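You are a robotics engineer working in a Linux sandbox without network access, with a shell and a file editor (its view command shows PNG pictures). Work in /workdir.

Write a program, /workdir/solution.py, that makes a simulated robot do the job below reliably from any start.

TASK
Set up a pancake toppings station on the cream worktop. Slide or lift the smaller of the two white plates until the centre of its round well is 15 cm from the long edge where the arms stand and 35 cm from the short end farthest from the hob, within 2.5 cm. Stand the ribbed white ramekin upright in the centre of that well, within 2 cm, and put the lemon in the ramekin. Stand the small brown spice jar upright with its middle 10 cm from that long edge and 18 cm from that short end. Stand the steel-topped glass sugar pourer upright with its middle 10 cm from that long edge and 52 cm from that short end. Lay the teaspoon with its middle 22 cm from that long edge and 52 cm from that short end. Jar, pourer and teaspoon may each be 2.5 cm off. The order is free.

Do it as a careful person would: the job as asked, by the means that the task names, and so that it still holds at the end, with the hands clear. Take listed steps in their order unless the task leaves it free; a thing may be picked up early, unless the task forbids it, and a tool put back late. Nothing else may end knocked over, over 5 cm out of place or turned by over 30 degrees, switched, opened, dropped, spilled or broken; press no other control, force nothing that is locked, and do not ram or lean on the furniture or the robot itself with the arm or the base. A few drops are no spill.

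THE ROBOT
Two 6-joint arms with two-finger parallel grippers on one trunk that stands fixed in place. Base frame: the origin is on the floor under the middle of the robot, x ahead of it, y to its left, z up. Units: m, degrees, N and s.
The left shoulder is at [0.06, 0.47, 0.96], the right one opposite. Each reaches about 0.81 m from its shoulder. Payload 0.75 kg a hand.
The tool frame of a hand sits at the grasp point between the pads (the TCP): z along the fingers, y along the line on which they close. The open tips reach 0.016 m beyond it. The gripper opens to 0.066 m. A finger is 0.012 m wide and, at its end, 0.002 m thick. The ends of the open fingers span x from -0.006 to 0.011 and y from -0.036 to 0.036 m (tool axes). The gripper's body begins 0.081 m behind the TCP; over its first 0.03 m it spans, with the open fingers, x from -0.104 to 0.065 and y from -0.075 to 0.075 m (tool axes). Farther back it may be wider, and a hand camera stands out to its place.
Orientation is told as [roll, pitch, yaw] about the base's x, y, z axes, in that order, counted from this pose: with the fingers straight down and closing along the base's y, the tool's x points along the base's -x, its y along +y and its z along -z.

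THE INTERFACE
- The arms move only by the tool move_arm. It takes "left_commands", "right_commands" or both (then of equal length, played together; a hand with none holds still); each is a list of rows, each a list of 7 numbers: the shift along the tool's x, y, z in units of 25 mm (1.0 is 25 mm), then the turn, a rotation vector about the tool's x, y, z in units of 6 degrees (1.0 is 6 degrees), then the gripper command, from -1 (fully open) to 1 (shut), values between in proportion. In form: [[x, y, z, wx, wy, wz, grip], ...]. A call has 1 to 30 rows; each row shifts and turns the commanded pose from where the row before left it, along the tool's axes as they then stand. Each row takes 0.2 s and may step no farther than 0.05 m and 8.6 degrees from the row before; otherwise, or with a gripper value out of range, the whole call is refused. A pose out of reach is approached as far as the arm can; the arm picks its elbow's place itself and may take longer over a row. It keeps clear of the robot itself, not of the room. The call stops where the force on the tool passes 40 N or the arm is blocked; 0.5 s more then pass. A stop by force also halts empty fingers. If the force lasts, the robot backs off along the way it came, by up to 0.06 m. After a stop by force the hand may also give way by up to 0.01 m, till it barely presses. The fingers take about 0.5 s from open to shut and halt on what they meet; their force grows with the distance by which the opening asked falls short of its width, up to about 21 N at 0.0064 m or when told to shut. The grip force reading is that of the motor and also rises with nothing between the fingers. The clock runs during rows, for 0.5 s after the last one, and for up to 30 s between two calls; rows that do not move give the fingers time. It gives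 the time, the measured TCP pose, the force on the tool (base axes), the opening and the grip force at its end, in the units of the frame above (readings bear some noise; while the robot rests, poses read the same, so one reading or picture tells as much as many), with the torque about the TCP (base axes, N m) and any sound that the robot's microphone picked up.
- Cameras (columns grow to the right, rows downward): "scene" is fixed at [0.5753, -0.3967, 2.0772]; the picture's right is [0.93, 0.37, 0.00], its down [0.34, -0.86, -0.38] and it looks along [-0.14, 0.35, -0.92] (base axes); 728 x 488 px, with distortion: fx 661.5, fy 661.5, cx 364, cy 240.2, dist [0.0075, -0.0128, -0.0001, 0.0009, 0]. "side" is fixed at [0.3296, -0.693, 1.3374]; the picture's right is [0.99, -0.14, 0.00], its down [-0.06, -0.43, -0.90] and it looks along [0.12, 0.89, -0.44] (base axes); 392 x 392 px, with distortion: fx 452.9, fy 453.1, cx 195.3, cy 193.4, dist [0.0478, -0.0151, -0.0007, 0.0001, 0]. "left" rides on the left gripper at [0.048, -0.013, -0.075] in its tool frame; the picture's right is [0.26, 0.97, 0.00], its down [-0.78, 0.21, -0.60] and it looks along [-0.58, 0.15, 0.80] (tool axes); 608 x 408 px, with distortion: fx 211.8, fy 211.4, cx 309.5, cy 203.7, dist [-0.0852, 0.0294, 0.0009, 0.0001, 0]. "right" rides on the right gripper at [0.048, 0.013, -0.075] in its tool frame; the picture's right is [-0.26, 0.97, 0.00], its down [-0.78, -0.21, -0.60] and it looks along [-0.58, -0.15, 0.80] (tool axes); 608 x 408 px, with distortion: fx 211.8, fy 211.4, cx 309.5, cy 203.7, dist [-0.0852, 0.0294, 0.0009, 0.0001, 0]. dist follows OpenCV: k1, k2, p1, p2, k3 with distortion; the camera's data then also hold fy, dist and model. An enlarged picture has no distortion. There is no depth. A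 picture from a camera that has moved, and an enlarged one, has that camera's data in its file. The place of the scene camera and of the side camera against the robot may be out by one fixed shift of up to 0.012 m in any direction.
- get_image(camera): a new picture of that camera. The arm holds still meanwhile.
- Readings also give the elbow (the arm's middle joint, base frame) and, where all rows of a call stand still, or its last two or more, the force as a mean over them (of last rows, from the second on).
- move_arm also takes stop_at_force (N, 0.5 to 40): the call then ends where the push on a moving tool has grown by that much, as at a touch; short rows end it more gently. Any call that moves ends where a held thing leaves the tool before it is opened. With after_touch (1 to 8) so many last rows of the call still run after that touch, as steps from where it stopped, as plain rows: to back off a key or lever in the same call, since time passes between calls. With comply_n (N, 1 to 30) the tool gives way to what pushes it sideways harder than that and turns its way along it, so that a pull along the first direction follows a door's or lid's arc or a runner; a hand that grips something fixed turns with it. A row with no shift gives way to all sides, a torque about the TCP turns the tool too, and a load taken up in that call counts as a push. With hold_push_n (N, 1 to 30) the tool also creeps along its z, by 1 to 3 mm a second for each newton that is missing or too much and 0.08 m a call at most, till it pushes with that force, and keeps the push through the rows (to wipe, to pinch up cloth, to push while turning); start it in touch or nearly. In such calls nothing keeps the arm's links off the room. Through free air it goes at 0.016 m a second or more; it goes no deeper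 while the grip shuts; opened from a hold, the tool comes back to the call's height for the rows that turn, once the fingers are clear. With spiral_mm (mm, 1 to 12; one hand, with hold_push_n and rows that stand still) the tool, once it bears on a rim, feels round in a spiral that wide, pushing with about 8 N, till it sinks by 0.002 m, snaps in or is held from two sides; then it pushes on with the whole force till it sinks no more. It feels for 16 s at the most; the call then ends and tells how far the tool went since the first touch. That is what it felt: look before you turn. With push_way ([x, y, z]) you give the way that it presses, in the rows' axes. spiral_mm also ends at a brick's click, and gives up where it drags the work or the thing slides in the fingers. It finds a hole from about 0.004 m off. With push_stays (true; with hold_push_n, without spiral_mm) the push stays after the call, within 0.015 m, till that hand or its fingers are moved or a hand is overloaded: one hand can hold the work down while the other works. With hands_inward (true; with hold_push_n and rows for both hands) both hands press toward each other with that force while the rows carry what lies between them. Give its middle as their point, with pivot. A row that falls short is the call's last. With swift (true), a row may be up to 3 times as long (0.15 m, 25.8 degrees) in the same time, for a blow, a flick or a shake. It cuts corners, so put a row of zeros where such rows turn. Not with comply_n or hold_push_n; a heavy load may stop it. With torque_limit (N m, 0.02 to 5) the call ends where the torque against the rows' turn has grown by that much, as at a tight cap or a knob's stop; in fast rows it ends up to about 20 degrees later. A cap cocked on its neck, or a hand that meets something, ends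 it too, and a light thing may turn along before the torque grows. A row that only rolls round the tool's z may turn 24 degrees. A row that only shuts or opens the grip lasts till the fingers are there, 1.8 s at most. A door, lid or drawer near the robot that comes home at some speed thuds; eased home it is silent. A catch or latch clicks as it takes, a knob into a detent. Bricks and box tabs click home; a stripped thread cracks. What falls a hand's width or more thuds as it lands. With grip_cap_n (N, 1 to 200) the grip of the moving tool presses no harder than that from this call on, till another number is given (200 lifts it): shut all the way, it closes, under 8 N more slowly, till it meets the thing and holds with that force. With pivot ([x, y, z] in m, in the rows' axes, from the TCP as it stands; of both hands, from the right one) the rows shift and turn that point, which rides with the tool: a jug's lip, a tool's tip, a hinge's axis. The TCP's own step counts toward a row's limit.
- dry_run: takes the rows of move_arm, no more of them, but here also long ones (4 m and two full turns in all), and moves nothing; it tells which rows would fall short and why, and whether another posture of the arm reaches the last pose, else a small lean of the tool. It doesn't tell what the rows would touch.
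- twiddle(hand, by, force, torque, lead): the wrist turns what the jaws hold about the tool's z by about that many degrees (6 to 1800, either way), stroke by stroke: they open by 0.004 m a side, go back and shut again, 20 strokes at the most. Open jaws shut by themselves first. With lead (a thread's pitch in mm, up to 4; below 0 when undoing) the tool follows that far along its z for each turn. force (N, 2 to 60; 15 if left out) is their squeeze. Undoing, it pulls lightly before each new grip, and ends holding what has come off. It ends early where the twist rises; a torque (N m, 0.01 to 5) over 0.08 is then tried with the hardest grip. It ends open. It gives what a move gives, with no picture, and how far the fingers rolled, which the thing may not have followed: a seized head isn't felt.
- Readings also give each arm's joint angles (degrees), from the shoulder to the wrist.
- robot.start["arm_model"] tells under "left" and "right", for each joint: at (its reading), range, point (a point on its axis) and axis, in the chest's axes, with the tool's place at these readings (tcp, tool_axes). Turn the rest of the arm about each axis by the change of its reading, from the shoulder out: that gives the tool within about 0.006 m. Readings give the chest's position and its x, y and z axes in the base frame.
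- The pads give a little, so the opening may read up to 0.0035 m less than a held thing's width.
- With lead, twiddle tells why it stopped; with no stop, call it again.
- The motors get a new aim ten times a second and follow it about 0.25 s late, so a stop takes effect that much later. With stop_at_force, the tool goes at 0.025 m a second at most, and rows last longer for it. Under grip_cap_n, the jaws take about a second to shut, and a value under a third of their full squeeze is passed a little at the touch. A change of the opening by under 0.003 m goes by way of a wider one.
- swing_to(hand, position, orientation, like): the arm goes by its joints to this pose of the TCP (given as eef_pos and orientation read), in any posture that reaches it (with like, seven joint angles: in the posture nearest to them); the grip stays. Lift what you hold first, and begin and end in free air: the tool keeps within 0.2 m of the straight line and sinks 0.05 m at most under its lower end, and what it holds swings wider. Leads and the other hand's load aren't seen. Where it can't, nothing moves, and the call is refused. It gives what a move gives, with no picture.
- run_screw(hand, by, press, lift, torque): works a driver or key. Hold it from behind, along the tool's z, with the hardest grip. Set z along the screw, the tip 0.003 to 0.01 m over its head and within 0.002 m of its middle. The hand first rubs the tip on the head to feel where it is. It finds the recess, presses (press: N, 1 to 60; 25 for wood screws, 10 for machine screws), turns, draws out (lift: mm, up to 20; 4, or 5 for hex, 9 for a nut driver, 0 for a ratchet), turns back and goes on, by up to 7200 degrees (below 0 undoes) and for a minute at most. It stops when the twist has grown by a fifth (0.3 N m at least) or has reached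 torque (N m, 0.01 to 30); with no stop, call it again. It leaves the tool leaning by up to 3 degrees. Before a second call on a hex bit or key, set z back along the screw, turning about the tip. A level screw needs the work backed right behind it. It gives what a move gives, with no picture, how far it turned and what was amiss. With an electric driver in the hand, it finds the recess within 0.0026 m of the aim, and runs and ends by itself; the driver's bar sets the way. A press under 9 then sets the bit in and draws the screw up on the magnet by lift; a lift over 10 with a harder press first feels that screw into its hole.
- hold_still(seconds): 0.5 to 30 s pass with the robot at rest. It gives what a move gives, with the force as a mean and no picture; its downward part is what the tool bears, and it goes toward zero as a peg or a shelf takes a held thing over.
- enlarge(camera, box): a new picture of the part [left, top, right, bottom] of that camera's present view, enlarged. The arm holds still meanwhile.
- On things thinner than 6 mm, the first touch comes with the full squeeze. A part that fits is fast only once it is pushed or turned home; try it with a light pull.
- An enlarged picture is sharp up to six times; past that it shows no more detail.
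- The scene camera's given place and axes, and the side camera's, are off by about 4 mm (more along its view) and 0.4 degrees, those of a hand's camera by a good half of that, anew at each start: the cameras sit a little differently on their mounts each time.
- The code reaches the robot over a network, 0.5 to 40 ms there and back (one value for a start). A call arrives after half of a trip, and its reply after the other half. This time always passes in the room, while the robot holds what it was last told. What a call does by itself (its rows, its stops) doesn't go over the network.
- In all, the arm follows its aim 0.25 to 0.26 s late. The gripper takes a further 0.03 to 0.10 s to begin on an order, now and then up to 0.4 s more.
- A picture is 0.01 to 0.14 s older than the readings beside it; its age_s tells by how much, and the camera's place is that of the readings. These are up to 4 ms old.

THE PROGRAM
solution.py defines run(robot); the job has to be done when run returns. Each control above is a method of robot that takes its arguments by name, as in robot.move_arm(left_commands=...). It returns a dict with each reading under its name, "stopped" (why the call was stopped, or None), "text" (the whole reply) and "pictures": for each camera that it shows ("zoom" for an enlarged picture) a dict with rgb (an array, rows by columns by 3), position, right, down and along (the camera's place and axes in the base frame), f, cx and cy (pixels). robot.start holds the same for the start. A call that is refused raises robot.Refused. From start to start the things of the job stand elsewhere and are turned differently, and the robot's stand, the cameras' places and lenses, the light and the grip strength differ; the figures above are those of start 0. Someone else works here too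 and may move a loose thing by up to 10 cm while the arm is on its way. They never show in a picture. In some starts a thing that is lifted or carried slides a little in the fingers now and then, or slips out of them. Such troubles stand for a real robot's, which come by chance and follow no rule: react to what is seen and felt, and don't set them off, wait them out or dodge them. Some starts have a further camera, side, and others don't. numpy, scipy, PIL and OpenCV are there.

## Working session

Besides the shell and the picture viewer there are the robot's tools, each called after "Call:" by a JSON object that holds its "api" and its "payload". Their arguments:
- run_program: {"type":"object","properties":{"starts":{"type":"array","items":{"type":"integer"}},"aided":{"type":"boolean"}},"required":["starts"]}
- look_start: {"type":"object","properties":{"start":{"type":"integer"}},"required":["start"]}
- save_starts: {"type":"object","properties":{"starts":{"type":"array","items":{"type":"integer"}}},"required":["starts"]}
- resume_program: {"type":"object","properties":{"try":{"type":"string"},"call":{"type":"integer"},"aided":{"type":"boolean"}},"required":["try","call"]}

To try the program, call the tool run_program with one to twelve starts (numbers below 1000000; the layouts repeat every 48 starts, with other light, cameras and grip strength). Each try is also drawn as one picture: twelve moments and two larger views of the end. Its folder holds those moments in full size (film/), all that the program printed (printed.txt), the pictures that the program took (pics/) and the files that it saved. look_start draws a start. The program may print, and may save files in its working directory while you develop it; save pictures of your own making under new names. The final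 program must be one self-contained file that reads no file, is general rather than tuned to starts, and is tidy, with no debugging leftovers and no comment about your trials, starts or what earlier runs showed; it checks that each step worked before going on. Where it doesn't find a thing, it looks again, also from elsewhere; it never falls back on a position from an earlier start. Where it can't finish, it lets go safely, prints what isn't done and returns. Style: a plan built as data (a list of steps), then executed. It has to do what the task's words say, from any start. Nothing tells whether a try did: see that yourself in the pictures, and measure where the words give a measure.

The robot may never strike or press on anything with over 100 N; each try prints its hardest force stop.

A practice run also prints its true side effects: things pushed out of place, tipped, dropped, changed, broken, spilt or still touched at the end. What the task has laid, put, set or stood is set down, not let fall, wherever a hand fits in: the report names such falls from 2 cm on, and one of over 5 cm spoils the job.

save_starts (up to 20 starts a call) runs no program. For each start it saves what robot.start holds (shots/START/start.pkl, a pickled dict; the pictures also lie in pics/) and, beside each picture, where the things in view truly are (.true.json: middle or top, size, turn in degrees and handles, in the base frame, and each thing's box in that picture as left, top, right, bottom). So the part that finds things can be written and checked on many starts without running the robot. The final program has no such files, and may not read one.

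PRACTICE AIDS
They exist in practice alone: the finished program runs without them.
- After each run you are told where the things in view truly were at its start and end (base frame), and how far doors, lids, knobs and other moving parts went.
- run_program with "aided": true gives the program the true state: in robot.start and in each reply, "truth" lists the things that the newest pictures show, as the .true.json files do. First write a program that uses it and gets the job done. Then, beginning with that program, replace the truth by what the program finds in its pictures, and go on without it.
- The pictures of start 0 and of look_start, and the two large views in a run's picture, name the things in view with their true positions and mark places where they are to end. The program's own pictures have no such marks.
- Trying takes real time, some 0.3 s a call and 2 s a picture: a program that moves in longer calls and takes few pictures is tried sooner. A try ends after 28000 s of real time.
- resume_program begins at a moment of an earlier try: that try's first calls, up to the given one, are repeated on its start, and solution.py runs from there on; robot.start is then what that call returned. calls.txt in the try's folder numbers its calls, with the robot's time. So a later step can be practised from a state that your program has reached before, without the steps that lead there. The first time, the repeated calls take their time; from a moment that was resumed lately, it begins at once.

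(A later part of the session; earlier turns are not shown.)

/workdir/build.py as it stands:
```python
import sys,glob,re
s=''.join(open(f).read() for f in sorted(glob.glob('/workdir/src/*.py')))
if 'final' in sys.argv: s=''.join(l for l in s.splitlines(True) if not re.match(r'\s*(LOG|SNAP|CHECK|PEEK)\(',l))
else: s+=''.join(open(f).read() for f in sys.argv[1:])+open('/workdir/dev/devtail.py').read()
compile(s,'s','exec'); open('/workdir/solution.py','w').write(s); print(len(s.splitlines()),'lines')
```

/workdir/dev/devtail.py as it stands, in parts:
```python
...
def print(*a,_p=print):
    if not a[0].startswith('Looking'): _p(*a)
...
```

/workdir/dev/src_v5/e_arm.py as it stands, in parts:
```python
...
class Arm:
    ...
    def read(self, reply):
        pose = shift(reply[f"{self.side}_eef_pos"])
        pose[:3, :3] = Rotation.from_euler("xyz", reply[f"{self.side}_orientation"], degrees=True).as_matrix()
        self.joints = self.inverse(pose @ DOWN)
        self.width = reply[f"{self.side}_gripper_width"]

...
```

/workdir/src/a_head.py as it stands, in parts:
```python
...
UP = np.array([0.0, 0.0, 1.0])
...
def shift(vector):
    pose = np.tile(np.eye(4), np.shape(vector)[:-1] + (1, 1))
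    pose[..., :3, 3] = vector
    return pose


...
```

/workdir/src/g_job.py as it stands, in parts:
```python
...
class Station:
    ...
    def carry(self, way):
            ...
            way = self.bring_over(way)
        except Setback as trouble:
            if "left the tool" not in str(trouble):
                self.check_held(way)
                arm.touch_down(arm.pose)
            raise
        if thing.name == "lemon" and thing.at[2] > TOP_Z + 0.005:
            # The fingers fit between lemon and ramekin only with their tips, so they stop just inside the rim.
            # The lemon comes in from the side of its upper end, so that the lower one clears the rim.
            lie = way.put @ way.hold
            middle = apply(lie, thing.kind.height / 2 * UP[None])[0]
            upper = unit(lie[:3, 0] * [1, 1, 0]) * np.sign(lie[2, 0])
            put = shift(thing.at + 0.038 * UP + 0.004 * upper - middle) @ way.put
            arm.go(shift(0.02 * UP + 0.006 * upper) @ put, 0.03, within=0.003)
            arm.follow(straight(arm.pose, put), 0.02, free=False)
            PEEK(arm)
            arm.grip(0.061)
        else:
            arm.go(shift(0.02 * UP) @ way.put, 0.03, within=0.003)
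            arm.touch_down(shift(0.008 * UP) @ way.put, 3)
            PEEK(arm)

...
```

Call:
{"api": "run_program", "payload": {"starts": [100,104,109,113,115,116,119,120,122,123,126,129], "aided": true}}

```text
start 100: the program ran to its end; ended at 316 s after 198 calls; force stops 0; side effects: none; picture: runs/030_start100/film.png
truly, at the start (base frame, m): side plate middle [0.41, 0.05, 0.86], turned 180.0 degrees; island worktop top [0.68, 0.4, 0.85], turned 180.0 degrees; ramekin middle [0.475, -0.31, 0.873], turned 81.0 degrees; spice jar middle [0.571, -0.233, 0.9], turned 110.0 degrees; sugar pourer middle [0.59, 0.176, 0.917], turned -6.0 degrees; lemon middle [0.657, -0.182, 0.878], turned -61.0 degrees; teaspoon middle [0.588, -0.034, 0.857], turned -90.0 degrees; lid middle [0.571, -0.233, 0.944], turned 110.0 degrees
truly, at the end (base frame, m): side plate middle [0.453, -0.042, 0.86], turned 179.0 degrees; island worktop top [0.68, 0.4, 0.85], turned 180.0 degrees; ramekin middle [0.453, -0.042, 0.879], turned 112.0 degrees; spice jar middle [0.402, -0.218, 0.9], turned 120.0 degrees; sugar pourer middle [0.404, 0.121, 0.917], turned -20.0 degrees; lemon middle [0.451, -0.037, 0.898], turned -101.0 degrees; teaspoon middle [0.527, 0.118, 0.857], turned -70.0 degrees; lid middle [0.402, -0.218, 0.944], turned 120.0 degrees; bottle cap middle [0.405, 0.515, 1.056], turned 162.0 degrees; batter bottle middle [0.405, 0.515, 0.956], turned 162.0 degrees

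start 104: the program ran to its end; ended at 314 s after 219 calls; force stops 0; side effects: none; picture: runs/030_start104/film.png
truly, at the start (base frame, m): side plate middle [0.41, 0.15, 0.86], turned 180.0 degrees; island worktop top [0.68, 0.5, 0.85], turned 180.0 degrees; ramekin middle [0.358, -0.185, 0.873], turned 113.0 degrees; spice jar middle [0.495, -0.166, 0.9], turned 6.0 degrees; sugar pourer middle [0.488, 0.305, 0.917], turned -157.0 degrees; lemon middle [0.622, -0.223, 0.878], turned -42.0 degrees; teaspoon middle [0.622, 0.138, 0.857], turned -90.0 degrees; lid middle [0.495, -0.166, 0.944], turned 6.0 degrees
truly, at the end (base frame, m): side plate middle [0.457, 0.05, 0.86], turned -180.0 degrees; island worktop top [0.68, 0.5, 0.85], turned 180.0 degrees; ramekin middle [0.461, 0.047, 0.879], turned 123.0 degrees; spice jar middle [0.402, -0.117, 0.9], turned 16.0 degrees; sugar pourer middle [0.401, 0.22, 0.917], turned 179.0 degrees; lemon middle [0.463, 0.046, 0.895], turned 42.0 degrees; teaspoon middle [0.525, 0.221, 0.857], turned 14.0 degrees; lid middle [0.402, -0.117, 0.944], turned 16.0 degrees

start 109: the program ran to its end; ended at 290 s after 199 calls; force stops 0; side effects: none; picture: runs/030_start109/film.png
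truly, at the start (base frame, m): side plate middle [0.41, 0.15, 0.86], turned 180.0 degrees; ramekin middle [0.397, -0.137, 0.873], turned -110.0 degrees; spice jar middle [0.517, -0.25, 0.9], turned -176.0 degrees; sugar pourer middle [0.487, 0.326, 0.917], turned -173.0 degrees; lemon middle [0.675, -0.206, 0.878], turned 167.0 degrees; teaspoon middle [0.602, 0.126, 0.857], turned -90.0 degrees; lid middle [0.517, -0.25, 0.944], turned -176.0 degrees
truly, at the end (base frame, m): side plate middle [0.454, 0.051, 0.86], turned -180.0 degrees; island worktop top [0.68, 0.5, 0.85], turned 180.0 degrees; ramekin middle [0.445, 0.053, 0.879], turned -98.0 degrees; spice jar middle [0.402, -0.119, 0.9], turned -156.0 degrees; sugar pourer middle [0.402, 0.223, 0.917], turned 168.0 degrees; lemon middle [0.444, 0.054, 0.896], turned -145.0 degrees; teaspoon middle [0.529, 0.221, 0.857], turned 14.0 degrees; lid middle [0.402, -0.119, 0.944], turned -156.0 degrees

start 113: the program ran to its end; ended at 282 s after 192 calls; force stops 0; side effects: none; picture: runs/030_start113/film.png
truly, at the start (base frame, m): side plate middle [0.41, 0.05, 0.86], turned -180.0 degrees; island worktop top [0.68, 0.4, 0.85], turned -180.0 degrees; ramekin middle [0.345, -0.306, 0.873], turned 54.0 degrees; spice jar middle [0.493, -0.254, 0.9], turned 15.0 degrees; sugar pourer middle [0.501, 0.237, 0.917], turned -111.0 degrees; lemon middle [0.588, -0.21, 0.878], turned -156.0 degrees; teaspoon middle [0.587, 0.134, 0.857], turned -90.0 degrees; lid middle [0.493, -0.254, 0.944], turned 15.0 degrees
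truly, at the end (base frame, m): side plate middle [0.453, -0.044, 0.86], turned 180.0 degrees; island worktop top [0.68, 0.4, 0.85], turned -180.0 degrees; ramekin middle [0.448, -0.043, 0.879], turned 74.0 degrees; spice jar middle [0.398, -0.218, 0.9], turned 26.0 degrees; sugar pourer middle [0.401, 0.122, 0.917], turned -131.0 degrees; lemon middle [0.451, -0.046, 0.896], turned -128.0 degrees; teaspoon middle [0.525, 0.118, 0.857], turned -79.0 degrees; lid middle [0.398, -0.218, 0.944], turned 26.0 degrees; bottle cap middle [0.405, 0.515, 1.056], turned 162.0 degrees; batter bottle middle [0.405, 0.515, 0.956], turned 162.0 degrees

start 115: the program ran to its end; ended at 285 s after 200 calls; force stops 0; side effects: none; picture: runs/030_start115/film.png
truly, at the start (base frame, m): side plate middle [0.41, 0.05, 0.86], turned 180.0 degrees; island worktop top [0.68, 0.4, 0.85], turned 180.0 degrees; ramekin middle [0.366, -0.298, 0.873], turned 86.0 degrees; spice jar middle [0.464, -0.328, 0.9], turned -37.0 degrees; sugar pourer middle [0.514, 0.263, 0.917], turned 89.0 degrees; lemon middle [0.672, -0.276, 0.878], turned -113.0 degrees; teaspoon middle [0.561, 0.056, 0.857], turned -90.0 degrees; lid middle [0.464, -0.328, 0.944], turned -37.0 degrees
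truly, at the end (base frame, m): side plate middle [0.453, -0.048, 0.86], turned -180.0 degrees; island worktop top [0.68, 0.4, 0.85], turned 180.0 degrees; ramekin middle [0.45, -0.048, 0.879], turned 104.0 degrees; spice jar middle [0.4, -0.218, 0.9], turned -18.0 degrees; sugar pourer middle [0.4, 0.121, 0.917], turned 69.0 degrees; lemon middle [0.447, -0.048, 0.895], turned -106.0 degrees; teaspoon middle [0.521, 0.116, 0.857], turned -26.0 degrees; lid middle [0.4, -0.218, 0.944], turned -18.0 degrees; bottle cap middle [0.405, 0.515, 1.056], turned 162.0 degrees; batter bottle middle [0.405, 0.515, 0.956], turned 162.0 degrees

start 116: the program ran to its end; ended at 289 s after 202 calls; force stops 0; side effects: none; picture: runs/030_start116/film.png
truly, at the start (base frame, m): side plate middle [0.41, 0.0, 0.86], turned 180.0 degrees; island worktop top [0.68, 0.35, 0.85], turned 180.0 degrees; ramekin middle [0.424, -0.341, 0.873], turned -16.0 degrees; spice jar middle [0.501, -0.242, 0.9], turned -128.0 degrees; sugar pourer middle [0.511, 0.24, 0.917], turned -131.0 degrees; lemon middle [0.546, -0.414, 0.878], turned -2.0 degrees; teaspoon middle [0.589, -0.018, 0.857], turned -90.0 degrees; lid middle [0.501, -0.242, 0.944], turned -128.0 degrees; bottle cap middle [0.405, 0.465, 1.056], turned 162.0 degrees
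truly, at the end (base frame, m): side plate middle [0.448, -0.098, 0.86], turned -177.0 degrees; island worktop top [0.68, 0.35, 0.85], turned 180.0 degrees; ramekin middle [0.447, -0.097, 0.879], turned 19.0 degrees; spice jar middle [0.401, -0.269, 0.9], turned -127.0 degrees; sugar pourer middle [0.4, 0.07, 0.917], turned -151.0 degrees; lemon middle [0.444, -0.092, 0.895], turned 44.0 degrees; teaspoon middle [0.525, 0.063, 0.857], turned -33.0 degrees; lid middle [0.401, -0.269, 0.944], turned -127.0 degrees; bottle cap middle [0.405, 0.465, 1.056], turned 162.0 degrees; batter bottle middle [0.405, 0.465, 0.956], turned 162.0 degrees

start 119: the program ran to its end; ended at 410 s after 270 calls; force stops 0; side effects: none; picture: runs/030_start119/film.png
truly, at the start (base frame, m): side plate middle [0.41, 0.05, 0.86], turned -180.0 degrees; island worktop top [0.68, 0.4, 0.85], turned -180.0 degrees; ramekin middle [0.392, -0.298, 0.873], turned -39.0 degrees; spice jar middle [0.522, -0.326, 0.9], turned -142.0 degrees; sugar pourer middle [0.498, 0.246, 0.917], turned -167.0 degrees; lemon middle [0.62, -0.255, 0.878], turned -159.0 degrees; teaspoon middle [0.539, -0.065, 0.857], turned -90.0 degrees; lid middle [0.522, -0.326, 0.944], turned -142.0 degrees
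truly, at the end (base frame, m): side plate middle [0.451, -0.044, 0.86], turned 177.0 degrees; island worktop top [0.68, 0.4, 0.85], turned -180.0 degrees; ramekin middle [0.447, -0.048, 0.879], turned -16.0 degrees; spice jar middle [0.402, -0.219, 0.9], turned -116.0 degrees; sugar pourer middle [0.4, 0.12, 0.917], turned 169.0 degrees; lemon middle [0.45, -0.051, 0.896], turned -131.0 degrees; teaspoon middle [0.523, 0.12, 0.857], turned 13.0 degrees; lid middle [0.402, -0.219, 0.944], turned -116.0 degrees; bottle cap middle [0.405, 0.515, 1.056], turned 162.0 degrees; batter bottle middle [0.405, 0.515, 0.956], turned 162.0 degrees

start 120: the program ran to its end; ended at 323 s after 223 calls; force stops 0; side effects: none; picture: runs/030_start120/film.png
truly, at the start (base frame, m): side plate middle [0.41, 0.1, 0.86], turned 180.0 degrees; island worktop top [0.68, 0.45, 0.85], turned 180.0 degrees; ramekin middle [0.342, -0.276, 0.873], turned 92.0 degrees; spice jar middle [0.486, -0.296, 0.9], turned -68.0 degrees; sugar pourer middle [0.44, 0.272, 0.917], turned 170.0 degrees; lemon middle [0.718, -0.166, 0.878], turned 178.0 degrees; teaspoon middle [0.551, 0.057, 0.857], turned -90.0 degrees; lid middle [0.486, -0.296, 0.944], turned -68.0 degrees
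truly, at the end (base frame, m): side plate middle [0.453, -0.005, 0.86], turned -180.0 degrees; island worktop top [0.68, 0.45, 0.85], turned 180.0 degrees; ramekin middle [0.45, -0.006, 0.879], turned 115.0 degrees; spice jar middle [0.401, -0.171, 0.9], turned -48.0 degrees; sugar pourer middle [0.399, 0.165, 0.917], turned 160.0 degrees; lemon middle [0.45, -0.01, 0.896], turned -142.0 degrees; teaspoon middle [0.524, 0.165, 0.857], turned 15.0 degrees; lid middle [0.401, -0.171, 0.944], turned -48.0 degrees

start 122: the program ran to its end; ended at 353 s after 240 calls; force stops 0; side effects: none; picture: runs/030_start122/film.png
truly, at the start (base frame, m): side plate middle [0.46, 0.05, 0.86], turned 180.0 degrees; island worktop top [0.73, 0.4, 0.85], turned 180.0 degrees; ramekin middle [0.402, -0.257, 0.873], turned -137.0 degrees; spice jar middle [0.587, -0.341, 0.9], turned -87.0 degrees; sugar pourer middle [0.653, 0.207, 0.917], turned 104.0 degrees; lemon middle [0.664, -0.169, 0.878], turned -52.0 degrees; teaspoon middle [0.592, 0.007, 0.857], turned -90.0 degrees; lid middle [0.587, -0.341, 0.944], turned -87.0 degrees
truly, at the end (base frame, m): side plate middle [0.502, -0.048, 0.86], turned 179.0 degrees; island worktop top [0.73, 0.4, 0.85], turned 180.0 degrees; ramekin middle [0.502, -0.045, 0.879], turned -138.0 degrees; spice jar middle [0.452, -0.219, 0.9], turned -68.0 degrees; sugar pourer middle [0.454, 0.117, 0.917], turned 59.0 degrees; lemon middle [0.501, -0.04, 0.899], turned -105.0 degrees; teaspoon middle [0.57, 0.12, 0.857], turned -71.0 degrees; lid middle [0.452, -0.219, 0.944], turned -68.0 degrees

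start 123: the program ran to its end; ended at 309 s after 220 calls; force stops 0; side effects: none; picture: runs/030_start123/film.png
truly, at the start (base frame, m): side plate middle [0.41, 0.15, 0.86], turned 180.0 degrees; island worktop top [0.68, 0.5, 0.85], turned 180.0 degrees; ramekin middle [0.379, -0.222, 0.873], turned -51.0 degrees; spice jar middle [0.49, -0.215, 0.9], turned -146.0 degrees; sugar pourer middle [0.661, 0.253, 0.917], turned -106.0 degrees; lemon middle [0.596, -0.165, 0.878], turned -142.0 degrees; teaspoon middle [0.623, 0.12, 0.857], turned -90.0 degrees; lid middle [0.49, -0.215, 0.944], turned -146.0 degrees
truly, at the end (base frame, m): side plate middle [0.458, 0.048, 0.86], turned -179.0 degrees; island worktop top [0.68, 0.5, 0.85], turned 180.0 degrees; ramekin middle [0.45, 0.055, 0.879], turned -44.0 degrees; spice jar middle [0.396, -0.123, 0.9], turned -125.0 degrees; sugar pourer middle [0.399, 0.22, 0.917], turned -125.0 degrees; lemon middle [0.45, 0.058, 0.908], turned -129.0 degrees; teaspoon middle [0.525, 0.212, 0.857], turned -77.0 degrees; lid middle [0.396, -0.123, 0.944], turned -125.0 degrees

start 126: the program ran to its end; ended at 312 s after 209 calls; force stops 0; side effects: none; picture: runs/030_start126/film.png
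truly, at the start (base frame, m): side plate middle [0.41, 0.1, 0.86], turned -180.0 degrees; island worktop top [0.68, 0.45, 0.85], turned -180.0 degrees; ramekin middle [0.35, -0.293, 0.873], turned -38.0 degrees; spice jar middle [0.506, -0.193, 0.9], turned 17.0 degrees; sugar pourer middle [0.689, 0.205, 0.917], turned -83.0 degrees; lemon middle [0.699, -0.153, 0.878], turned 30.0 degrees; teaspoon middle [0.613, -0.03, 0.857], turned -90.0 degrees; lid middle [0.506, -0.193, 0.944], turned 17.0 degrees
truly, at the end (base frame, m): side plate middle [0.455, -0.004, 0.86], turned -180.0 degrees; island worktop top [0.68, 0.45, 0.85], turned -180.0 degrees; ramekin middle [0.453, -0.004, 0.879], turned -35.0 degrees; spice jar middle [0.403, -0.168, 0.9], turned 26.0 degrees; sugar pourer middle [0.4, 0.165, 0.917], turned -112.0 degrees; lemon middle [0.45, -0.009, 0.898], turned 60.0 degrees; teaspoon middle [0.522, 0.168, 0.857], turned -79.0 degrees; lid middle [0.403, -0.168, 0.944], turned 26.0 degrees

start 129: the program ran to its end; ended at 292 s after 200 calls; force stops 0; side effects: none; picture: runs/030_start129/film.png
truly, at the start (base frame, m): side plate middle [0.41, 0.05, 0.86], turned 180.0 degrees; island worktop top [0.68, 0.4, 0.85], turned 180.0 degrees; ramekin middle [0.4, -0.234, 0.873], turned -180.0 degrees; spice jar middle [0.458, -0.339, 0.9], turned -114.0 degrees; sugar pourer middle [0.681, 0.207, 0.917], turned -54.0 degrees; lemon middle [0.509, -0.251, 0.878], turned -155.0 degrees; teaspoon middle [0.625, 0.076, 0.857], turned -90.0 degrees; lid middle [0.458, -0.339, 0.944], turned -114.0 degrees
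truly, at the end (base frame, m): side plate middle [0.454, -0.048, 0.86], turned 178.0 degrees; island worktop top [0.68, 0.4, 0.85], turned 180.0 degrees; ramekin middle [0.455, -0.049, 0.879], turned -156.0 degrees; spice jar middle [0.398, -0.22, 0.9], turned -94.0 degrees; sugar pourer middle [0.402, 0.12, 0.917], turned -64.0 degrees; lemon middle [0.457, -0.049, 0.896], turned -140.0 degrees; teaspoon middle [0.527, 0.115, 0.857], turned -94.0 degrees; lid middle [0.398, -0.22, 0.944], turned -94.0 degrees; bottle cap middle [0.405, 0.515, 1.056], turned 162.0 degrees
```

```bash
cd /workdir && ./sm '030*' x; grep -h "STEP lemon" runs/030_start123/log.txt;  ./pl "030_start123" lemon 'peek|mv' | tail -5; grep "in hand" runs/030_start123/log.txt | tail -3; grep SURVEY runs/030_start123/log.txt | tail -2 | cut -c1-90; python3 -c "
import cv2,numpy as np,glob
f=sorted(glob.glob(f'runs/030_start123/pics/*right.png'))[-3:]
cv2.imwrite('v/a.png',np.hstack([cv2.imread(x)[:300,100:520] for x in f]))"
```

```text
030_100 12:plaR 35:pouL 65:spoL 103:ramR 136:jarR 167:lemR 
    RESULT pla 9 jar 3 pou 4 spo 7 ram 0 lem 5/t44 z 0.898
030_104 12:plaL 36:spoL !unseen 45:spoL 83:pouL 113:ramR 152:jarR 183:lemR 
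    RESULT pla 7 jar 4 pou 1 spo 5 ram 5 lem 2/t24 z 0.895
030_109 12:plaL 36:spoL 72:pouL 100:ramR 134:jarR 163:lemR 
    RESULT pla 4 jar 2 pou 4 spo 9 ram 9 lem 1/t25 z 0.896
030_113 12:plaR 35:pouL 64:spoL 98:ramR 131:jarR 160:lemR 
    RESULT pla 7 jar 3 pou 2 spo 5 ram 5 lem 4/t27 z 0.896
030_115 12:plaR 36:spoL 73:pouL 104:ramR 136:jarR 165:lemR 
    RESULT pla 4 jar 2 pou 1 spo 4 ram 3 lem 3/t29 z 0.895
030_116 12:plaR 35:spoL 74:pouL 106:ramR 140:jarR 170:lemR 
    RESULT pla 3 jar 1 pou 0 spo 9 ram 1 lem 6/t30 z 0.895
030_119 12:plaR 37:spoL 74:plaR 100:spoL 133:pouL <134 pou 80 10 0> !unseen 140:pouL 171:ramR 205:jarR 234:lemR 
    RESULT pla 6 jar 2 pou 0 spo 3 ram 6 lem 4/t31 z 0.896
030_120 12:plaL 36:spoL 73:plaL 96:pouL 123:ramR 159:jarR 188:lemR 
    RESULT pla 6 jar 1 pou 5 spo 6 ram 3 lem 4/t31 z 0.896
030_122 12:plaR 37:spoL 74:plaR 98:pouL <99 pou 60 21 0> !unseen 106:pouL 140:ramR 173:jarR 207:lemR 
    RESULT pla 3 jar 2 pou 5 spo 0 ram 3 lem 5/t48 z 0.899
030_123 12:plaL !unseen 25:plaL 49:pouL 81:spoL 118:ramR 155:jarR 186:lemR 
    RESULT pla 8 jar 5 pou 1 spo 9 ram 11 lem 3/t29 z 0.908
030_126 12:spoL 51:plaL 75:pouL 107:ramR 143:jarR 175:lemR 
    RESULT pla 6 jar 4 pou 5 spo 3 ram 2 lem 6/t44 z 0.898
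030_129 12:plaR 36:pouL 71:spoL 108:ramR 139:jarR 168:lemR 
    RESULT pla 4 jar 2 pou 2 spo 9 ram 1 lem 2/t36 z 0.896
186   262 STEP lemon right cost 2.2 to [0.15 0.36] skew 0 x 5 op 66 | tilt 22 lean -20 q[ 36 -29  37 -20  69 -12] | tilt 30 lean 0 q[ 53 -32  40   3  52 -13]
209 mv r [0.447 0.053 0.933] err [1 1.6 3.4 0.7 -0.2 0] q [53 -32 35 3 57 -12] lead [-1 -2 0] h [1 -1] F [-7 -8 2]
210 mv r [0.447 0.053 0.933] err [-0.6 -1.5 -5.6 -0.8 0.3 0.1] q [53 -31 35 2 57 -12] lead [-1 -0 6] h [1 0.1] F [-14 -20 -3]
211 mv r [0.447 0.053 0.933] err [0.6 1.6 -0.5 0.3 0.1 -0.3] q [53 -31 34 3 57 -11] lead [-1 -2 6] h [-1 -0.1] F [-7 -9 -9]
212 mv r [0.444 0.048 0.913] err [-1.3 0.1 -0.8 -0 -0.3 0.3] q [53 -33 42 3 52 -12] lead [-1 -2 6] h [-1 1] contact F [13 18 -4]
213 peek lemon [0.451, 0.057, 0.909] tilt 28 yaw -129.0 [0.861, 0.956]
203   284   in hand [-0. -0. -0.  0.  0.  0.] 0.65
206   288   in hand [-0. -0. -0.  0.  0.  0.] 0.67
208   291   in hand [ 0. -0. -0.  0.  0.  0.] 0.63
186   262 SURVEY plate [159 348   0] e[1 0] ramekin [152 356   6] e[0 1] jar [ 96 178   0]
220   309 SURVEY plate [158 348   0] e[0 0] ramekin [150 355   6] e[0 0] jar [ 96 178   0]
```

View /workdir/v/a.png

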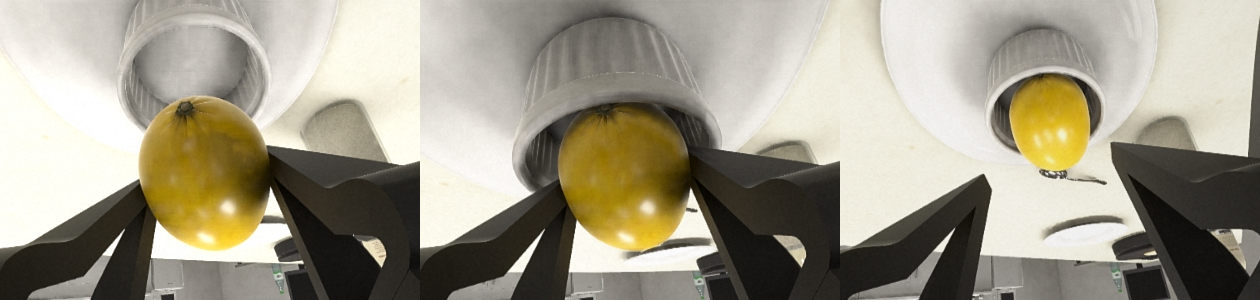

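```bash
cd /workdir && cat > /tmp/e.py <<'E'
import sys; sys.path.append('dev'); from ed import *
rep('g','''            # The lemon comes in from the side of its upper end, so that the lower one clears the rim.
''','''            # The lemon goes in off centre, toward its upper end, so that the lower one clears the rim.
''')
rep('g','0.038 * UP + 0.004 * upper','0.04 * UP + 0.009 * upper')
rep('g','shift(0.02 * UP + 0.006 * upper)','shift(0.02 * UP)')
E
python3 /tmp/e.py && python3 build.py
```

```text
1545 lines
```

Call:
{"api": "resume_program", "payload": {"try": "030_start123", "call": 186, "aided": true}}

```text
start 123: the program ran to its end; ended at 323 s after 46 calls; force stops 0; side effects: none; picture: runs/031_start123/film.png
truly, at the start (base frame, m): side plate middle [0.41, 0.15, 0.86], turned 180.0 degrees; island worktop top [0.68, 0.5, 0.85], turned 180.0 degrees; ramekin middle [0.379, -0.222, 0.873], turned -51.0 degrees; spice jar middle [0.49, -0.215, 0.9], turned -146.0 degrees; sugar pourer middle [0.661, 0.253, 0.917], turned -106.0 degrees; lemon middle [0.596, -0.165, 0.878], turned -142.0 degrees; teaspoon middle [0.623, 0.12, 0.857], turned -90.0 degrees; lid middle [0.49, -0.215, 0.944], turned -146.0 degrees
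truly, at the end (base frame, m): side plate middle [0.458, 0.048, 0.86], turned -179.0 degrees; island worktop top [0.68, 0.5, 0.85], turned 180.0 degrees; ramekin middle [0.452, 0.055, 0.879], turned -43.0 degrees; spice jar middle [0.396, -0.123, 0.9], turned -125.0 degrees; sugar pourer middle [0.399, 0.22, 0.917], turned -125.0 degrees; lemon middle [0.451, 0.059, 0.897], turned -129.0 degrees; teaspoon middle [0.525, 0.212, 0.857], turned -77.0 degrees; lid middle [0.396, -0.123, 0.944], turned -125.0 degrees
```

Call:
{"api": "resume_program", "payload": {"try": "023_start55", "call": 195, "aided": true}}

```text
start 55: the program ran to its end; ended at 362 s after 48 calls; force stops 0; side effects: none; picture: runs/032_start55/film.png
truly, at the start (base frame, m): side plate middle [0.46, 0.1, 0.86], turned 180.0 degrees; island worktop top [0.73, 0.45, 0.85], turned 180.0 degrees; ramekin middle [0.396, -0.292, 0.873], turned 91.0 degrees; spice jar middle [0.687, -0.183, 0.9], turned -71.0 degrees; sugar pourer middle [0.494, 0.28, 0.917], turned 167.0 degrees; lemon middle [0.648, -0.279, 0.878], turned 29.0 degrees; teaspoon middle [0.61, 0.103, 0.857], turned -90.0 degrees; lid middle [0.687, -0.183, 0.944], turned -71.0 degrees
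truly, at the end (base frame, m): side plate middle [0.5, 0.003, 0.86], turned -179.0 degrees; island worktop top [0.73, 0.45, 0.85], turned 180.0 degrees; ramekin middle [0.495, 0.013, 0.879], turned 114.0 degrees; spice jar middle [0.45, -0.167, 0.9], turned -31.0 degrees; sugar pourer middle [0.451, 0.17, 0.917], turned 156.0 degrees; lemon middle [0.495, 0.013, 0.895], turned 46.0 degrees; teaspoon middle [0.576, 0.169, 0.857], turned 13.0 degrees; lid middle [0.45, -0.167, 0.944], turned -31.0 degrees
```

Call:
{"api": "resume_program", "payload": {"try": "023_start82", "call": 237, "aided": true}}

```text
start 82: the program ran to its end; ended at 423 s after 47 calls; force stops 0; side effects: none; picture: runs/033_start82/film.png
truly, at the start (base frame, m): side plate middle [0.41, 0.1, 0.86], turned -180.0 degrees; island worktop top [0.68, 0.45, 0.85], turned -180.0 degrees; ramekin middle [0.335, -0.267, 0.873], turned -87.0 degrees; spice jar middle [0.606, -0.201, 0.9], turned -74.0 degrees; sugar pourer middle [0.691, 0.234, 0.917], turned 56.0 degrees; lemon middle [0.606, -0.074, 0.878], turned 100.0 degrees; teaspoon middle [0.542, 0.021, 0.857], turned -90.0 degrees; lid middle [0.606, -0.201, 0.944], turned -74.0 degrees
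truly, at the end (base frame, m): side plate middle [0.452, -0.003, 0.86], turned -174.0 degrees; island worktop top [0.68, 0.45, 0.85], turned -180.0 degrees; ramekin middle [0.449, -0.002, 0.879], turned -65.0 degrees; spice jar middle [0.401, -0.169, 0.9], turned -54.0 degrees; sugar pourer middle [0.399, 0.168, 0.917], turned 26.0 degrees; lemon middle [0.441, -0.003, 0.897], turned 83.0 degrees; teaspoon middle [0.513, 0.167, 0.857], turned -82.0 degrees; lid middle [0.401, -0.169, 0.944], turned -54.0 degrees
```

```bash
cd /workdir && for r in 031 032 033; do grep "peek lemon" runs/${r}*/log.txt | tail -2 | cut -c1-90; done; python3 - <<'E'
import glob,re,numpy as np
E=[]
for d in sorted(glob.glob('runs/02[23]_*')+glob.glob('runs/030_*')):
    L=open(d+'/log.txt').read().splitlines(); last=None
    for l in L:
        if ' STEP ' in l: last=l
        if 'SURVEY' in l and last and 'STEP ramekin' in last:
            v=[np.array(x.split(),float) for x in re.findall(r'\[([-\d ]+)\]',l)[:4]]
            e=(v[2][:2]-v[3])-(v[0][:2]-v[1]); last=None
            if np.hypot(*e)<30: E.append(e)
E=np.array(E); print(E.mean(0),E.std(0),np.sort(np.hypot(*E.T)).round())
E
grep -h "SETBACK" runs/01[5-9]*/log.txt runs/02[23]*/log.txt runs/030*/log.txt | cut -c11-70 | sed -E 's/[0-9.]+//g' | sort | uniq -c
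```

```text
 37   312   peek lemon [0.455, 0.061, 0.914] tilt 28 yaw -129.0 [0.866, 0.962] hand [ 0.50
 40   316   peek lemon [0.451, 0.059, 0.897] tilt 36 yaw -129.0 [0.845, 0.948] hand [ 0.48
 39   351   peek lemon [0.497, 0.013, 0.91] tilt 28 yaw 44.0 [0.861, 0.959] hand [ 0.539 -
 42   356   peek lemon [0.495, 0.013, 0.895] tilt 22 yaw 46.0 [0.85, 0.94] hand [ 0.505 -0
 38   412   peek lemon [0.449, -0.01, 0.917] tilt 27 yaw 91.0 [0.87, 0.963] hand [ 0.491 -
 41   417   peek lemon [0.441, -0.003, 0.897] tilt 38 yaw 83.0 [0.848, 0.946] hand [ 0.486
[-2.02777778  0.61111111] [2.5764544  2.85070925] [ 0.  0.  1.  1.  1.  1.  1.  2.  2.  2.  2.  2.  2.  2.  2.  2.  2.  3.
  3.  4.  4.  4.  4.  4.  4.  5.  5.  5.  5.  5.  6.  7.  7.  8.  9. 11.]
      3 SETBACK stopped in row  (left hand): the force on the tool 
      1 SETBACK stopped in row  (left hand): the held thing left t
      2 SETBACK stopped in row  (left hand): the held thing left th
      1 SETBACK stopped in row  (right hand): the held thing left 
      1 SETBACK stopped in row  (right hand): the held thing left t
     33 SETBACK the arm does not get on
      1 SETBACK the hand does not get to its place
      3 SETBACK the hand finds nothing to bear on
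      1 SETBACK the jar has slid in the fingers
      2 SETBACK the lemon is not where it was
     16 SETBACK the plate is not where it was
      3 SETBACK the pourer has slid in the fingers
      9 SETBACK the pourer is not where it was
      4 SETBACK the ramekin is not where it was
      3 SETBACK the spoon is not in the fingers
      6 SETBACK the spoon is not where it was
```

```bash
cd /workdir && cat > /tmp/e.py <<'E'
import sys; sys.path.append('dev'); from ed import *
rep('g','0.04 * UP + 0.009 * upper','0.038 * UP + 0.0085 * upper')
E
python3 /tmp/e.py && python3 build.py && cp -r src dev/src_v6
```

```text
1545 lines
```

Call:
{"api": "run_program", "payload": {"starts": [145,159,160,173,175,178,165,179,158,172,150,154], "aided": true}}

```text
start 145: the program ran to its end; ended at 292 s after 203 calls; force stops 0; side effects: none; picture: runs/034_start145/film.png
truly, at the start (base frame, m): side plate middle [0.41, 0.1, 0.86], turned -180.0 degrees; island worktop top [0.68, 0.45, 0.85], turned -180.0 degrees; ramekin middle [0.356, -0.259, 0.873], turned -2.0 degrees; spice jar middle [0.52, -0.187, 0.9], turned -85.0 degrees; sugar pourer middle [0.662, 0.139, 0.917], turned -176.0 degrees; lemon middle [0.526, -0.284, 0.878], turned 46.0 degrees; teaspoon middle [0.556, 0.087, 0.857], turned -90.0 degrees; lid middle [0.52, -0.187, 0.944], turned -85.0 degrees
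truly, at the end (base frame, m): side plate middle [0.455, -0.002, 0.86], turned -179.0 degrees; island worktop top [0.68, 0.45, 0.85], turned -180.0 degrees; ramekin middle [0.451, -0.003, 0.879], turned 18.0 degrees; spice jar middle [0.4, -0.168, 0.9], turned -75.0 degrees; sugar pourer middle [0.404, 0.168, 0.917], turned 155.0 degrees; lemon middle [0.447, -0.001, 0.895], turned 68.0 degrees; teaspoon middle [0.522, 0.167, 0.857], turned -58.0 degrees; lid middle [0.4, -0.168, 0.944], turned -75.0 degrees

start 159: the program ran to its end; ended at 430 s after 280 calls; force stops 0; side effects: none; picture: runs/034_start159/film.png
truly, at the start (base frame, m): side plate middle [0.46, 0.0, 0.86], turned 180.0 degrees; island worktop top [0.73, 0.35, 0.85], turned 180.0 degrees; ramekin middle [0.422, -0.298, 0.873], turned -42.0 degrees; spice jar middle [0.49, -0.409, 0.9], turned 62.0 degrees; sugar pourer middle [0.68, 0.11, 0.917], turned -160.0 degrees; lemon middle [0.636, -0.346, 0.878], turned -97.0 degrees; teaspoon middle [0.616, -0.149, 0.857], turned -90.0 degrees; lid middle [0.49, -0.409, 0.944], turned 62.0 degrees; bottle cap middle [0.455, 0.465, 1.056], turned 162.0 degrees
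truly, at the end (base frame, m): side plate middle [0.498, -0.091, 0.86], turned 159.0 degrees; island worktop top [0.73, 0.35, 0.85], turned 180.0 degrees; ramekin middle [0.498, -0.084, 0.879], turned -16.0 degrees; spice jar middle [0.448, -0.27, 0.9], turned 82.0 degrees; sugar pourer middle [0.452, 0.081, 0.917], turned 131.0 degrees; lemon middle [0.495, -0.082, 0.896], turned -101.0 degrees; teaspoon middle [0.579, 0.072, 0.857], turned -45.0 degrees; lid middle [0.448, -0.27, 0.944], turned 82.0 degrees; bottle cap middle [0.455, 0.465, 1.056], turned 162.0 degrees; batter bottle middle [0.455, 0.465, 0.956], turned 162.0 degrees

start 160: the program ran to its end; ended at 470 s after 292 calls; force stops 0; side effects: none; picture: runs/034_start160/film.png
truly, at the start (base frame, m): side plate middle [0.41, 0.0, 0.86], turned 180.0 degrees; island worktop top [0.68, 0.35, 0.85], turned 180.0 degrees; ramekin middle [0.349, -0.402, 0.873], turned 21.0 degrees; spice jar middle [0.518, -0.308, 0.9], turned -172.0 degrees; sugar pourer middle [0.664, 0.101, 0.917], turned -101.0 degrees; lemon middle [0.701, -0.289, 0.878], turned 10.0 degrees; teaspoon middle [0.548, -0.137, 0.857], turned -90.0 degrees; bottle cap middle [0.405, 0.465, 1.056], turned 162.0 degrees; batter bottle middle [0.405, 0.465, 0.956], turned 162.0 degrees; lid middle [0.518, -0.308, 0.944], turned -172.0 degrees
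truly, at the end (base frame, m): side plate middle [0.452, -0.098, 0.86], turned 178.0 degrees; island worktop top [0.68, 0.35, 0.85], turned 180.0 degrees; ramekin middle [0.449, -0.099, 0.879], turned 51.0 degrees; spice jar middle [0.401, -0.269, 0.9], turned -163.0 degrees; sugar pourer middle [0.402, 0.07, 0.917], turned -101.0 degrees; lemon middle [0.444, -0.1, 0.899], turned 24.0 degrees; teaspoon middle [0.523, 0.067, 0.857], turned -50.0 degrees; lid middle [0.401, -0.269, 0.944], turned -163.0 degrees; bottle cap middle [0.405, 0.465, 1.056], turned 162.0 degrees; batter bottle middle [0.405, 0.465, 0.956], turned 162.0 degrees

start 173: the program ran to its end; ended at 317 s after 219 calls; force stops 1, the hardest at 40 N; side effects: none; picture: runs/034_start173/film.png
truly, at the start (base frame, m): side plate middle [0.41, 0.05, 0.86], turned -180.0 degrees; island worktop top [0.68, 0.4, 0.85], turned -180.0 degrees; ramekin middle [0.353, -0.345, 0.873], turned -100.0 degrees; spice jar middle [0.572, -0.219, 0.9], turned 63.0 degrees; sugar pourer middle [0.658, 0.133, 0.917], turned 70.0 degrees; lemon middle [0.606, -0.307, 0.878], turned -158.0 degrees; teaspoon middle [0.591, 0.001, 0.857], turned -90.0 degrees; lid middle [0.572, -0.219, 0.944], turned 63.0 degrees
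truly, at the end (base frame, m): side plate middle [0.45, -0.044, 0.86], turned -175.0 degrees; island worktop top [0.68, 0.4, 0.85], turned -180.0 degrees; ramekin middle [0.448, -0.046, 0.879], turned -75.0 degrees; spice jar middle [0.402, -0.22, 0.9], turned 74.0 degrees; sugar pourer middle [0.402, 0.118, 0.917], turned 70.0 degrees; lemon middle [0.449, -0.05, 0.896], turned -127.0 degrees; teaspoon middle [0.527, 0.117, 0.857], turned -86.0 degrees; lid middle [0.402, -0.22, 0.944], turned 74.0 degrees; bottle cap middle [0.405, 0.515, 1.056], turned 162.0 degrees; batter bottle middle [0.405, 0.515, 0.956], turned 162.0 degrees

start 175: the program ran to its end; ended at 363 s after 240 calls; force stops 0; side effects: none; picture: runs/034_start175/film.png
truly, at the start (base frame, m): side plate middle [0.41, 0.05, 0.86], turned -180.0 degrees; island worktop top [0.68, 0.4, 0.85], turned -180.0 degrees; ramekin middle [0.408, -0.353, 0.873], turned -111.0 degrees; spice jar middle [0.502, -0.195, 0.9], turned 152.0 degrees; sugar pourer middle [0.645, 0.144, 0.917], turned 61.0 degrees; lemon middle [0.696, -0.261, 0.878], turned -15.0 degrees; teaspoon middle [0.54, 0.036, 0.857], turned -90.0 degrees; lid middle [0.502, -0.195, 0.944], turned 152.0 degrees
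truly, at the end (base frame, m): side plate middle [0.449, -0.057, 0.86], turned 177.0 degrees; island worktop top [0.68, 0.4, 0.85], turned -180.0 degrees; ramekin middle [0.449, -0.06, 0.879], turned -83.0 degrees; spice jar middle [0.401, -0.221, 0.9], turned 152.0 degrees; sugar pourer middle [0.402, 0.116, 0.917], turned 31.0 degrees; lemon middle [0.448, -0.064, 0.897], turned 35.0 degrees; teaspoon middle [0.526, 0.114, 0.857], turned -68.0 degrees; lid middle [0.401, -0.221, 0.944], turned 152.0 degrees; bottle cap middle [0.405, 0.515, 1.056], turned 162.0 degrees; batter bottle middle [0.405, 0.515, 0.956], turned 162.0 degrees

start 178: the program ran to its end; ended at 348 s after 232 calls; force stops 0; side effects: none; picture: runs/034_start178/film.png
truly, at the start (base frame, m): side plate middle [0.41, 0.1, 0.86], turned 180.0 degrees; island worktop top [0.68, 0.45, 0.85], turned 180.0 degrees; ramekin middle [0.335, -0.267, 0.873], turned -87.0 degrees; spice jar middle [0.606, -0.201, 0.9], turned -74.0 degrees; sugar pourer middle [0.691, 0.234, 0.917], turned 56.0 degrees; lemon middle [0.606, -0.074, 0.878], turned 100.0 degrees; teaspoon middle [0.542, 0.021, 0.857], turned -90.0 degrees; lid middle [0.606, -0.201, 0.944], turned -74.0 degrees
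truly, at the end (base frame, m): side plate middle [0.457, -0.003, 0.86], turned -179.0 degrees; island worktop top [0.68, 0.45, 0.85], turned 180.0 degrees; ramekin middle [0.453, -0.004, 0.879], turned -65.0 degrees; spice jar middle [0.405, -0.169, 0.9], turned -65.0 degrees; sugar pourer middle [0.402, 0.17, 0.917], turned 26.0 degrees; lemon middle [0.45, -0.006, 0.897], turned 93.0 degrees; teaspoon middle [0.524, 0.17, 0.857], turned -68.0 degrees; lid middle [0.405, -0.169, 0.944], turned -65.0 degrees; bottle cap middle [0.405, 0.565, 1.056], turned 162.0 degrees

start 165: the program ran to its end; ended at 365 s after 229 calls; force stops 0; side effects: none; picture: runs/034_start165/film.png
truly, at the start (base frame, m): side plate middle [0.46, 0.0, 0.86], turned 180.0 degrees; island worktop top [0.73, 0.35, 0.85], turned 180.0 degrees; ramekin middle [0.438, -0.376, 0.873], turned -180.0 degrees; spice jar middle [0.555, -0.332, 0.9], turned -36.0 degrees; sugar pourer middle [0.561, 0.206, 0.917], turned 131.0 degrees; lemon middle [0.722, -0.363, 0.878], turned -147.0 degrees; teaspoon middle [0.615, -0.058, 0.857], turned -90.0 degrees; lid middle [0.555, -0.332, 0.944], turned -36.0 degrees
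truly, at the end (base frame, m): side plate middle [0.505, -0.099, 0.86], turned 179.0 degrees; island worktop top [0.73, 0.35, 0.85], turned 180.0 degrees; ramekin middle [0.504, -0.101, 0.879], turned -161.0 degrees; spice jar middle [0.452, -0.271, 0.9], turned -26.0 degrees; sugar pourer middle [0.455, 0.07, 0.917], turned 110.0 degrees; lemon middle [0.5, -0.101, 0.896], turned -118.0 degrees; teaspoon middle [0.581, 0.063, 0.857], turned -22.0 degrees; lid middle [0.452, -0.271, 0.944], turned -26.0 degrees; bottle cap middle [0.455, 0.465, 1.056], turned 162.0 degrees; batter bottle middle [0.455, 0.465, 0.956], turned 162.0 degrees

start 179: the program ran to its end; ended at 442 s after 289 calls; force stops 0; side effects: none; picture: runs/034_start179/film.png
truly, at the start (base frame, m): side plate middle [0.41, 0.05, 0.86], turned 180.0 degrees; island worktop top [0.68, 0.4, 0.85], turned 180.0 degrees; ramekin middle [0.338, -0.306, 0.873], turned 7.0 degrees; spice jar middle [0.438, -0.319, 0.9], turned -122.0 degrees; sugar pourer middle [0.615, 0.17, 0.917], turned -23.0 degrees; lemon middle [0.665, -0.117, 0.878], turned -144.0 degrees; teaspoon middle [0.547, -0.048, 0.857], turned -90.0 degrees; lid middle [0.438, -0.319, 0.944], turned -122.0 degrees
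truly, at the end (base frame, m): side plate middle [0.453, -0.05, 0.86], turned 177.0 degrees; island worktop top [0.68, 0.4, 0.85], turned 180.0 degrees; ramekin middle [0.449, -0.052, 0.879], turned 26.0 degrees; spice jar middle [0.396, -0.221, 0.9], turned -111.0 degrees; sugar pourer middle [0.398, 0.115, 0.917], turned -43.0 degrees; lemon middle [0.45, -0.054, 0.896], turned -116.0 degrees; teaspoon middle [0.522, 0.115, 0.857], turned -50.0 degrees; lid middle [0.396, -0.221, 0.944], turned -111.0 degrees; bottle cap middle [0.405, 0.515, 1.056], turned 162.0 degrees; batter bottle middle [0.405, 0.515, 0.956], turned 162.0 degrees

start 158: the program ran to its end; ended at 378 s after 261 calls; force stops 0; side effects: none; picture: runs/034_start158/film.png
truly, at the start (base frame, m): side plate middle [0.41, 0.15, 0.86], turned 180.0 degrees; island worktop top [0.68, 0.5, 0.85], turned 180.0 degrees; ramekin middle [0.499, -0.128, 0.873], turned -133.0 degrees; spice jar middle [0.532, -0.256, 0.9], turned 107.0 degrees; sugar pourer middle [0.619, 0.229, 0.917], turned 20.0 degrees; lemon middle [0.698, -0.095, 0.878], turned 166.0 degrees; teaspoon middle [0.539, 0.121, 0.857], turned -90.0 degrees; lid middle [0.532, -0.256, 0.944], turned 107.0 degrees
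truly, at the end (base frame, m): side plate middle [0.45, 0.046, 0.86], turned 179.0 degrees; island worktop top [0.68, 0.5, 0.85], turned 180.0 degrees; ramekin middle [0.448, 0.052, 0.879], turned -103.0 degrees; spice jar middle [0.401, -0.12, 0.9], turned 126.0 degrees; sugar pourer middle [0.398, 0.22, 0.917], turned 3.0 degrees; lemon middle [0.445, 0.049, 0.899], turned -157.0 degrees; teaspoon middle [0.518, 0.219, 0.857], turned -53.0 degrees; lid middle [0.401, -0.12, 0.944], turned 126.0 degrees

start 172: the program ran to its end; ended at 324 s after 205 calls; force stops 0; side effects: none; picture: runs/034_start172/film.png
truly, at the start (base frame, m): side plate middle [0.41, 0.05, 0.86], turned -180.0 degrees; island worktop top [0.68, 0.4, 0.85], turned -180.0 degrees; ramekin middle [0.385, -0.261, 0.873], turned -76.0 degrees; spice jar middle [0.588, -0.323, 0.9], turned -109.0 degrees; sugar pourer middle [0.577, 0.208, 0.917], turned -116.0 degrees; lemon middle [0.648, -0.204, 0.878], turned 27.0 degrees; teaspoon middle [0.601, -0.057, 0.857], turned -90.0 degrees; lid middle [0.588, -0.323, 0.944], turned -109.0 degrees
truly, at the end (base frame, m): side plate middle [0.451, -0.046, 0.86], turned 180.0 degrees; island worktop top [0.68, 0.4, 0.85], turned -180.0 degrees; ramekin middle [0.452, -0.047, 0.879], turned -67.0 degrees; spice jar middle [0.403, -0.219, 0.9], turned -88.0 degrees; sugar pourer middle [0.403, 0.12, 0.917], turned -136.0 degrees; lemon middle [0.449, -0.05, 0.898], turned 50.0 degrees; teaspoon middle [0.526, 0.116, 0.857], turned -68.0 degrees; lid middle [0.403, -0.219, 0.944], turned -88.0 degrees; bottle cap middle [0.405, 0.515, 1.056], turned 162.0 degrees; batter bottle middle [0.405, 0.515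, 0.956], turned 162.0 degrees

start 150: the program ran to its end; ended at 302 s after 208 calls; force stops 0; side effects: none; picture: runs/034_start150/film.png
truly, at the start (base frame, m): side plate middle [0.41, 0.05, 0.86], turned 180.0 degrees; island worktop top [0.68, 0.4, 0.85], turned 180.0 degrees; ramekin middle [0.354, -0.239, 0.873], turned 174.0 degrees; spice jar middle [0.385, -0.33, 0.9], turned -176.0 degrees; sugar pourer middle [0.664, 0.201, 0.917], turned -107.0 degrees; lemon middle [0.659, -0.246, 0.878], turned 44.0 degrees; teaspoon middle [0.59, 0.128, 0.857], turned -90.0 degrees; lid middle [0.385, -0.33, 0.944], turned -176.0 degrees
truly, at the end (base frame, m): side plate middle [0.452, -0.048, 0.86], turned -178.0 degrees; island worktop top [0.68, 0.4, 0.85], turned 180.0 degrees; ramekin middle [0.449, -0.049, 0.879], turned -159.0 degrees; spice jar middle [0.402, -0.22, 0.9], turned -166.0 degrees; sugar pourer middle [0.403, 0.116, 0.917], turned -134.0 degrees; lemon middle [0.446, -0.054, 0.899], turned 64.0 degrees; teaspoon middle [0.528, 0.121, 0.857], turned -171.0 degrees; lid middle [0.402, -0.22, 0.944], turned -166.0 degrees; bottle cap middle [0.405, 0.515, 1.056], turned 162.0 degrees; batter bottle middle [0.405, 0.515, 0.956], turned 162.0 degrees

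start 154: the program ran to its end; ended at 424 s after 270 calls; force stops 5, the hardest at 40 N; side effects: none; picture: runs/034_start154/film.png
truly, at the start (base frame, m): side plate middle [0.46, 0.1, 0.86], turned 180.0 degrees; island worktop top [0.73, 0.45, 0.85], turned 180.0 degrees; ramekin middle [0.415, -0.231, 0.873], turned -147.0 degrees; spice jar middle [0.577, -0.279, 0.9], turned 92.0 degrees; sugar pourer middle [0.522, 0.307, 0.917], turned 160.0 degrees; lemon middle [0.67, -0.286, 0.878], turned 128.0 degrees; teaspoon middle [0.619, -0.036, 0.857], turned -90.0 degrees; lid middle [0.577, -0.279, 0.944], turned 92.0 degrees
truly, at the end (base frame, m): side plate middle [0.503, 0.005, 0.86], turned -177.0 degrees; island worktop top [0.73, 0.45, 0.85], turned 180.0 degrees; ramekin middle [0.498, 0.007, 0.879], turned -125.0 degrees; spice jar middle [0.447, -0.168, 0.9], turned 113.0 degrees; sugar pourer middle [0.451, 0.171, 0.917], turned 140.0 degrees; lemon middle [0.502, 0.005, 0.897], turned -144.0 degrees; teaspoon middle [0.576, 0.171, 0.857], turned 10.0 degrees; lid middle [0.447, -0.168, 0.944], turned 113.0 degrees
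```

```bash
cd /workdir && ./sm '034*' x
```

```text
034_145 12:spoL 49:plaL 73:pouL 106:ramR 139:jarR 169:lemR 
    RESULT pla 5 jar 2 pou 4 spo 4 ram 4 lem 4/t30 z 0.895
034_150 12:plaR <17 pla 25 -69 0> !unseen 23:plaR 45:spoL 79:pouL 112:ramR 145:jarR 174:lemR 
    RESULT pla 3 jar 2 pou 5 spo 8 ram 3 lem 6/t48 z 0.899
034_154 12:plaL 35:spoL 83:plaR 106:spoL 144:pouL 173:ramR 207:jarR 237:lemR 
    RESULT pla 6 jar 4 pou 1 spo 6 ram 5 lem 4/t37 z 0.897
034_158 12:plaL 34:spoL 71:plaL 95:pouL <96 pou 60 52 0> !unseen 103:pouL 135:ramR !the ramekin has slid in the fi 160:ramR 193:jarR 226:lemR 
    RESULT pla 4 jar 1 pou 2 spo 2 ram 6 lem 4/t44 z 0.899
034_159 12:plaL <17 pla -5 -59 0> !unseen 23:plaL 47:spoR 85:spoL 125:plaR 148:pouL 182:ramR 217:jarR 246:lemR 
    RESULT pla 9 jar 2 pou 11 spo 9 ram 7 lem 4/t35 z 0.896
034_160 12:spoR 46:plaR 69:spoR 105:spoL 141:plaR 163:pouL 195:ramR 230:jarR 259:lemR 
    RESULT pla 3 jar 1 pou 2 spo 4 ram 3 lem 5/t49 z 0.899
034_165 12:plaR 36:spoL 72:plaR 97:pouL 130:ramR 165:jarR 194:lemR 
    RESULT pla 5 jar 2 pou 5 spo 13 ram 2 lem 4/t29 z 0.896
034_172 12:plaR 35:pouL 66:spoL 104:ramR 137:jarR 171:lemR 
    RESULT pla 4 jar 3 pou 3 spo 7 ram 1 lem 4/t43 z 0.898
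034_173 12:plaR <15 pla 14 23 0> <17 pla 18 31 0> !unseen 23:plaR 47:pouL 81:spoL 121:ramR 156:jarR 185:lemR 
    RESULT pla 6 jar 2 pou 3 spo 8 ram 3 lem 4/t30 z 0.896
034_175 12:plaR 34:spoL !unseen 43:spoL <48 spo 42 81 0> !unseen 54:spoL 90:plaR 111:pouL 142:ramR 177:jarR 206:lemR 
    RESULT pla 7 jar 1 pou 4 spo 8 ram 3 lem 4/t39 z 0.897
034_178 12:plaL 35:spoL 71:plaL 95:pouL 128:ramR 167:jarR 200:lemR 
    RESULT pla 8 jar 5 pou 2 spo 4 ram 4 lem 4/t38 z 0.897
034_179 12:plaR 34:spoL <37 spo 18 -43 0> <39 spo 6 -14 0> !unseen 43:plaR 66:spoR 103:spoL 140:plaR 163:pouL 195:ramR 228:jarR 257:lemR 
    RESULT pla 3 jar 4 pou 5 spo 5 ram 4 lem 2/t30 z 0.896
```

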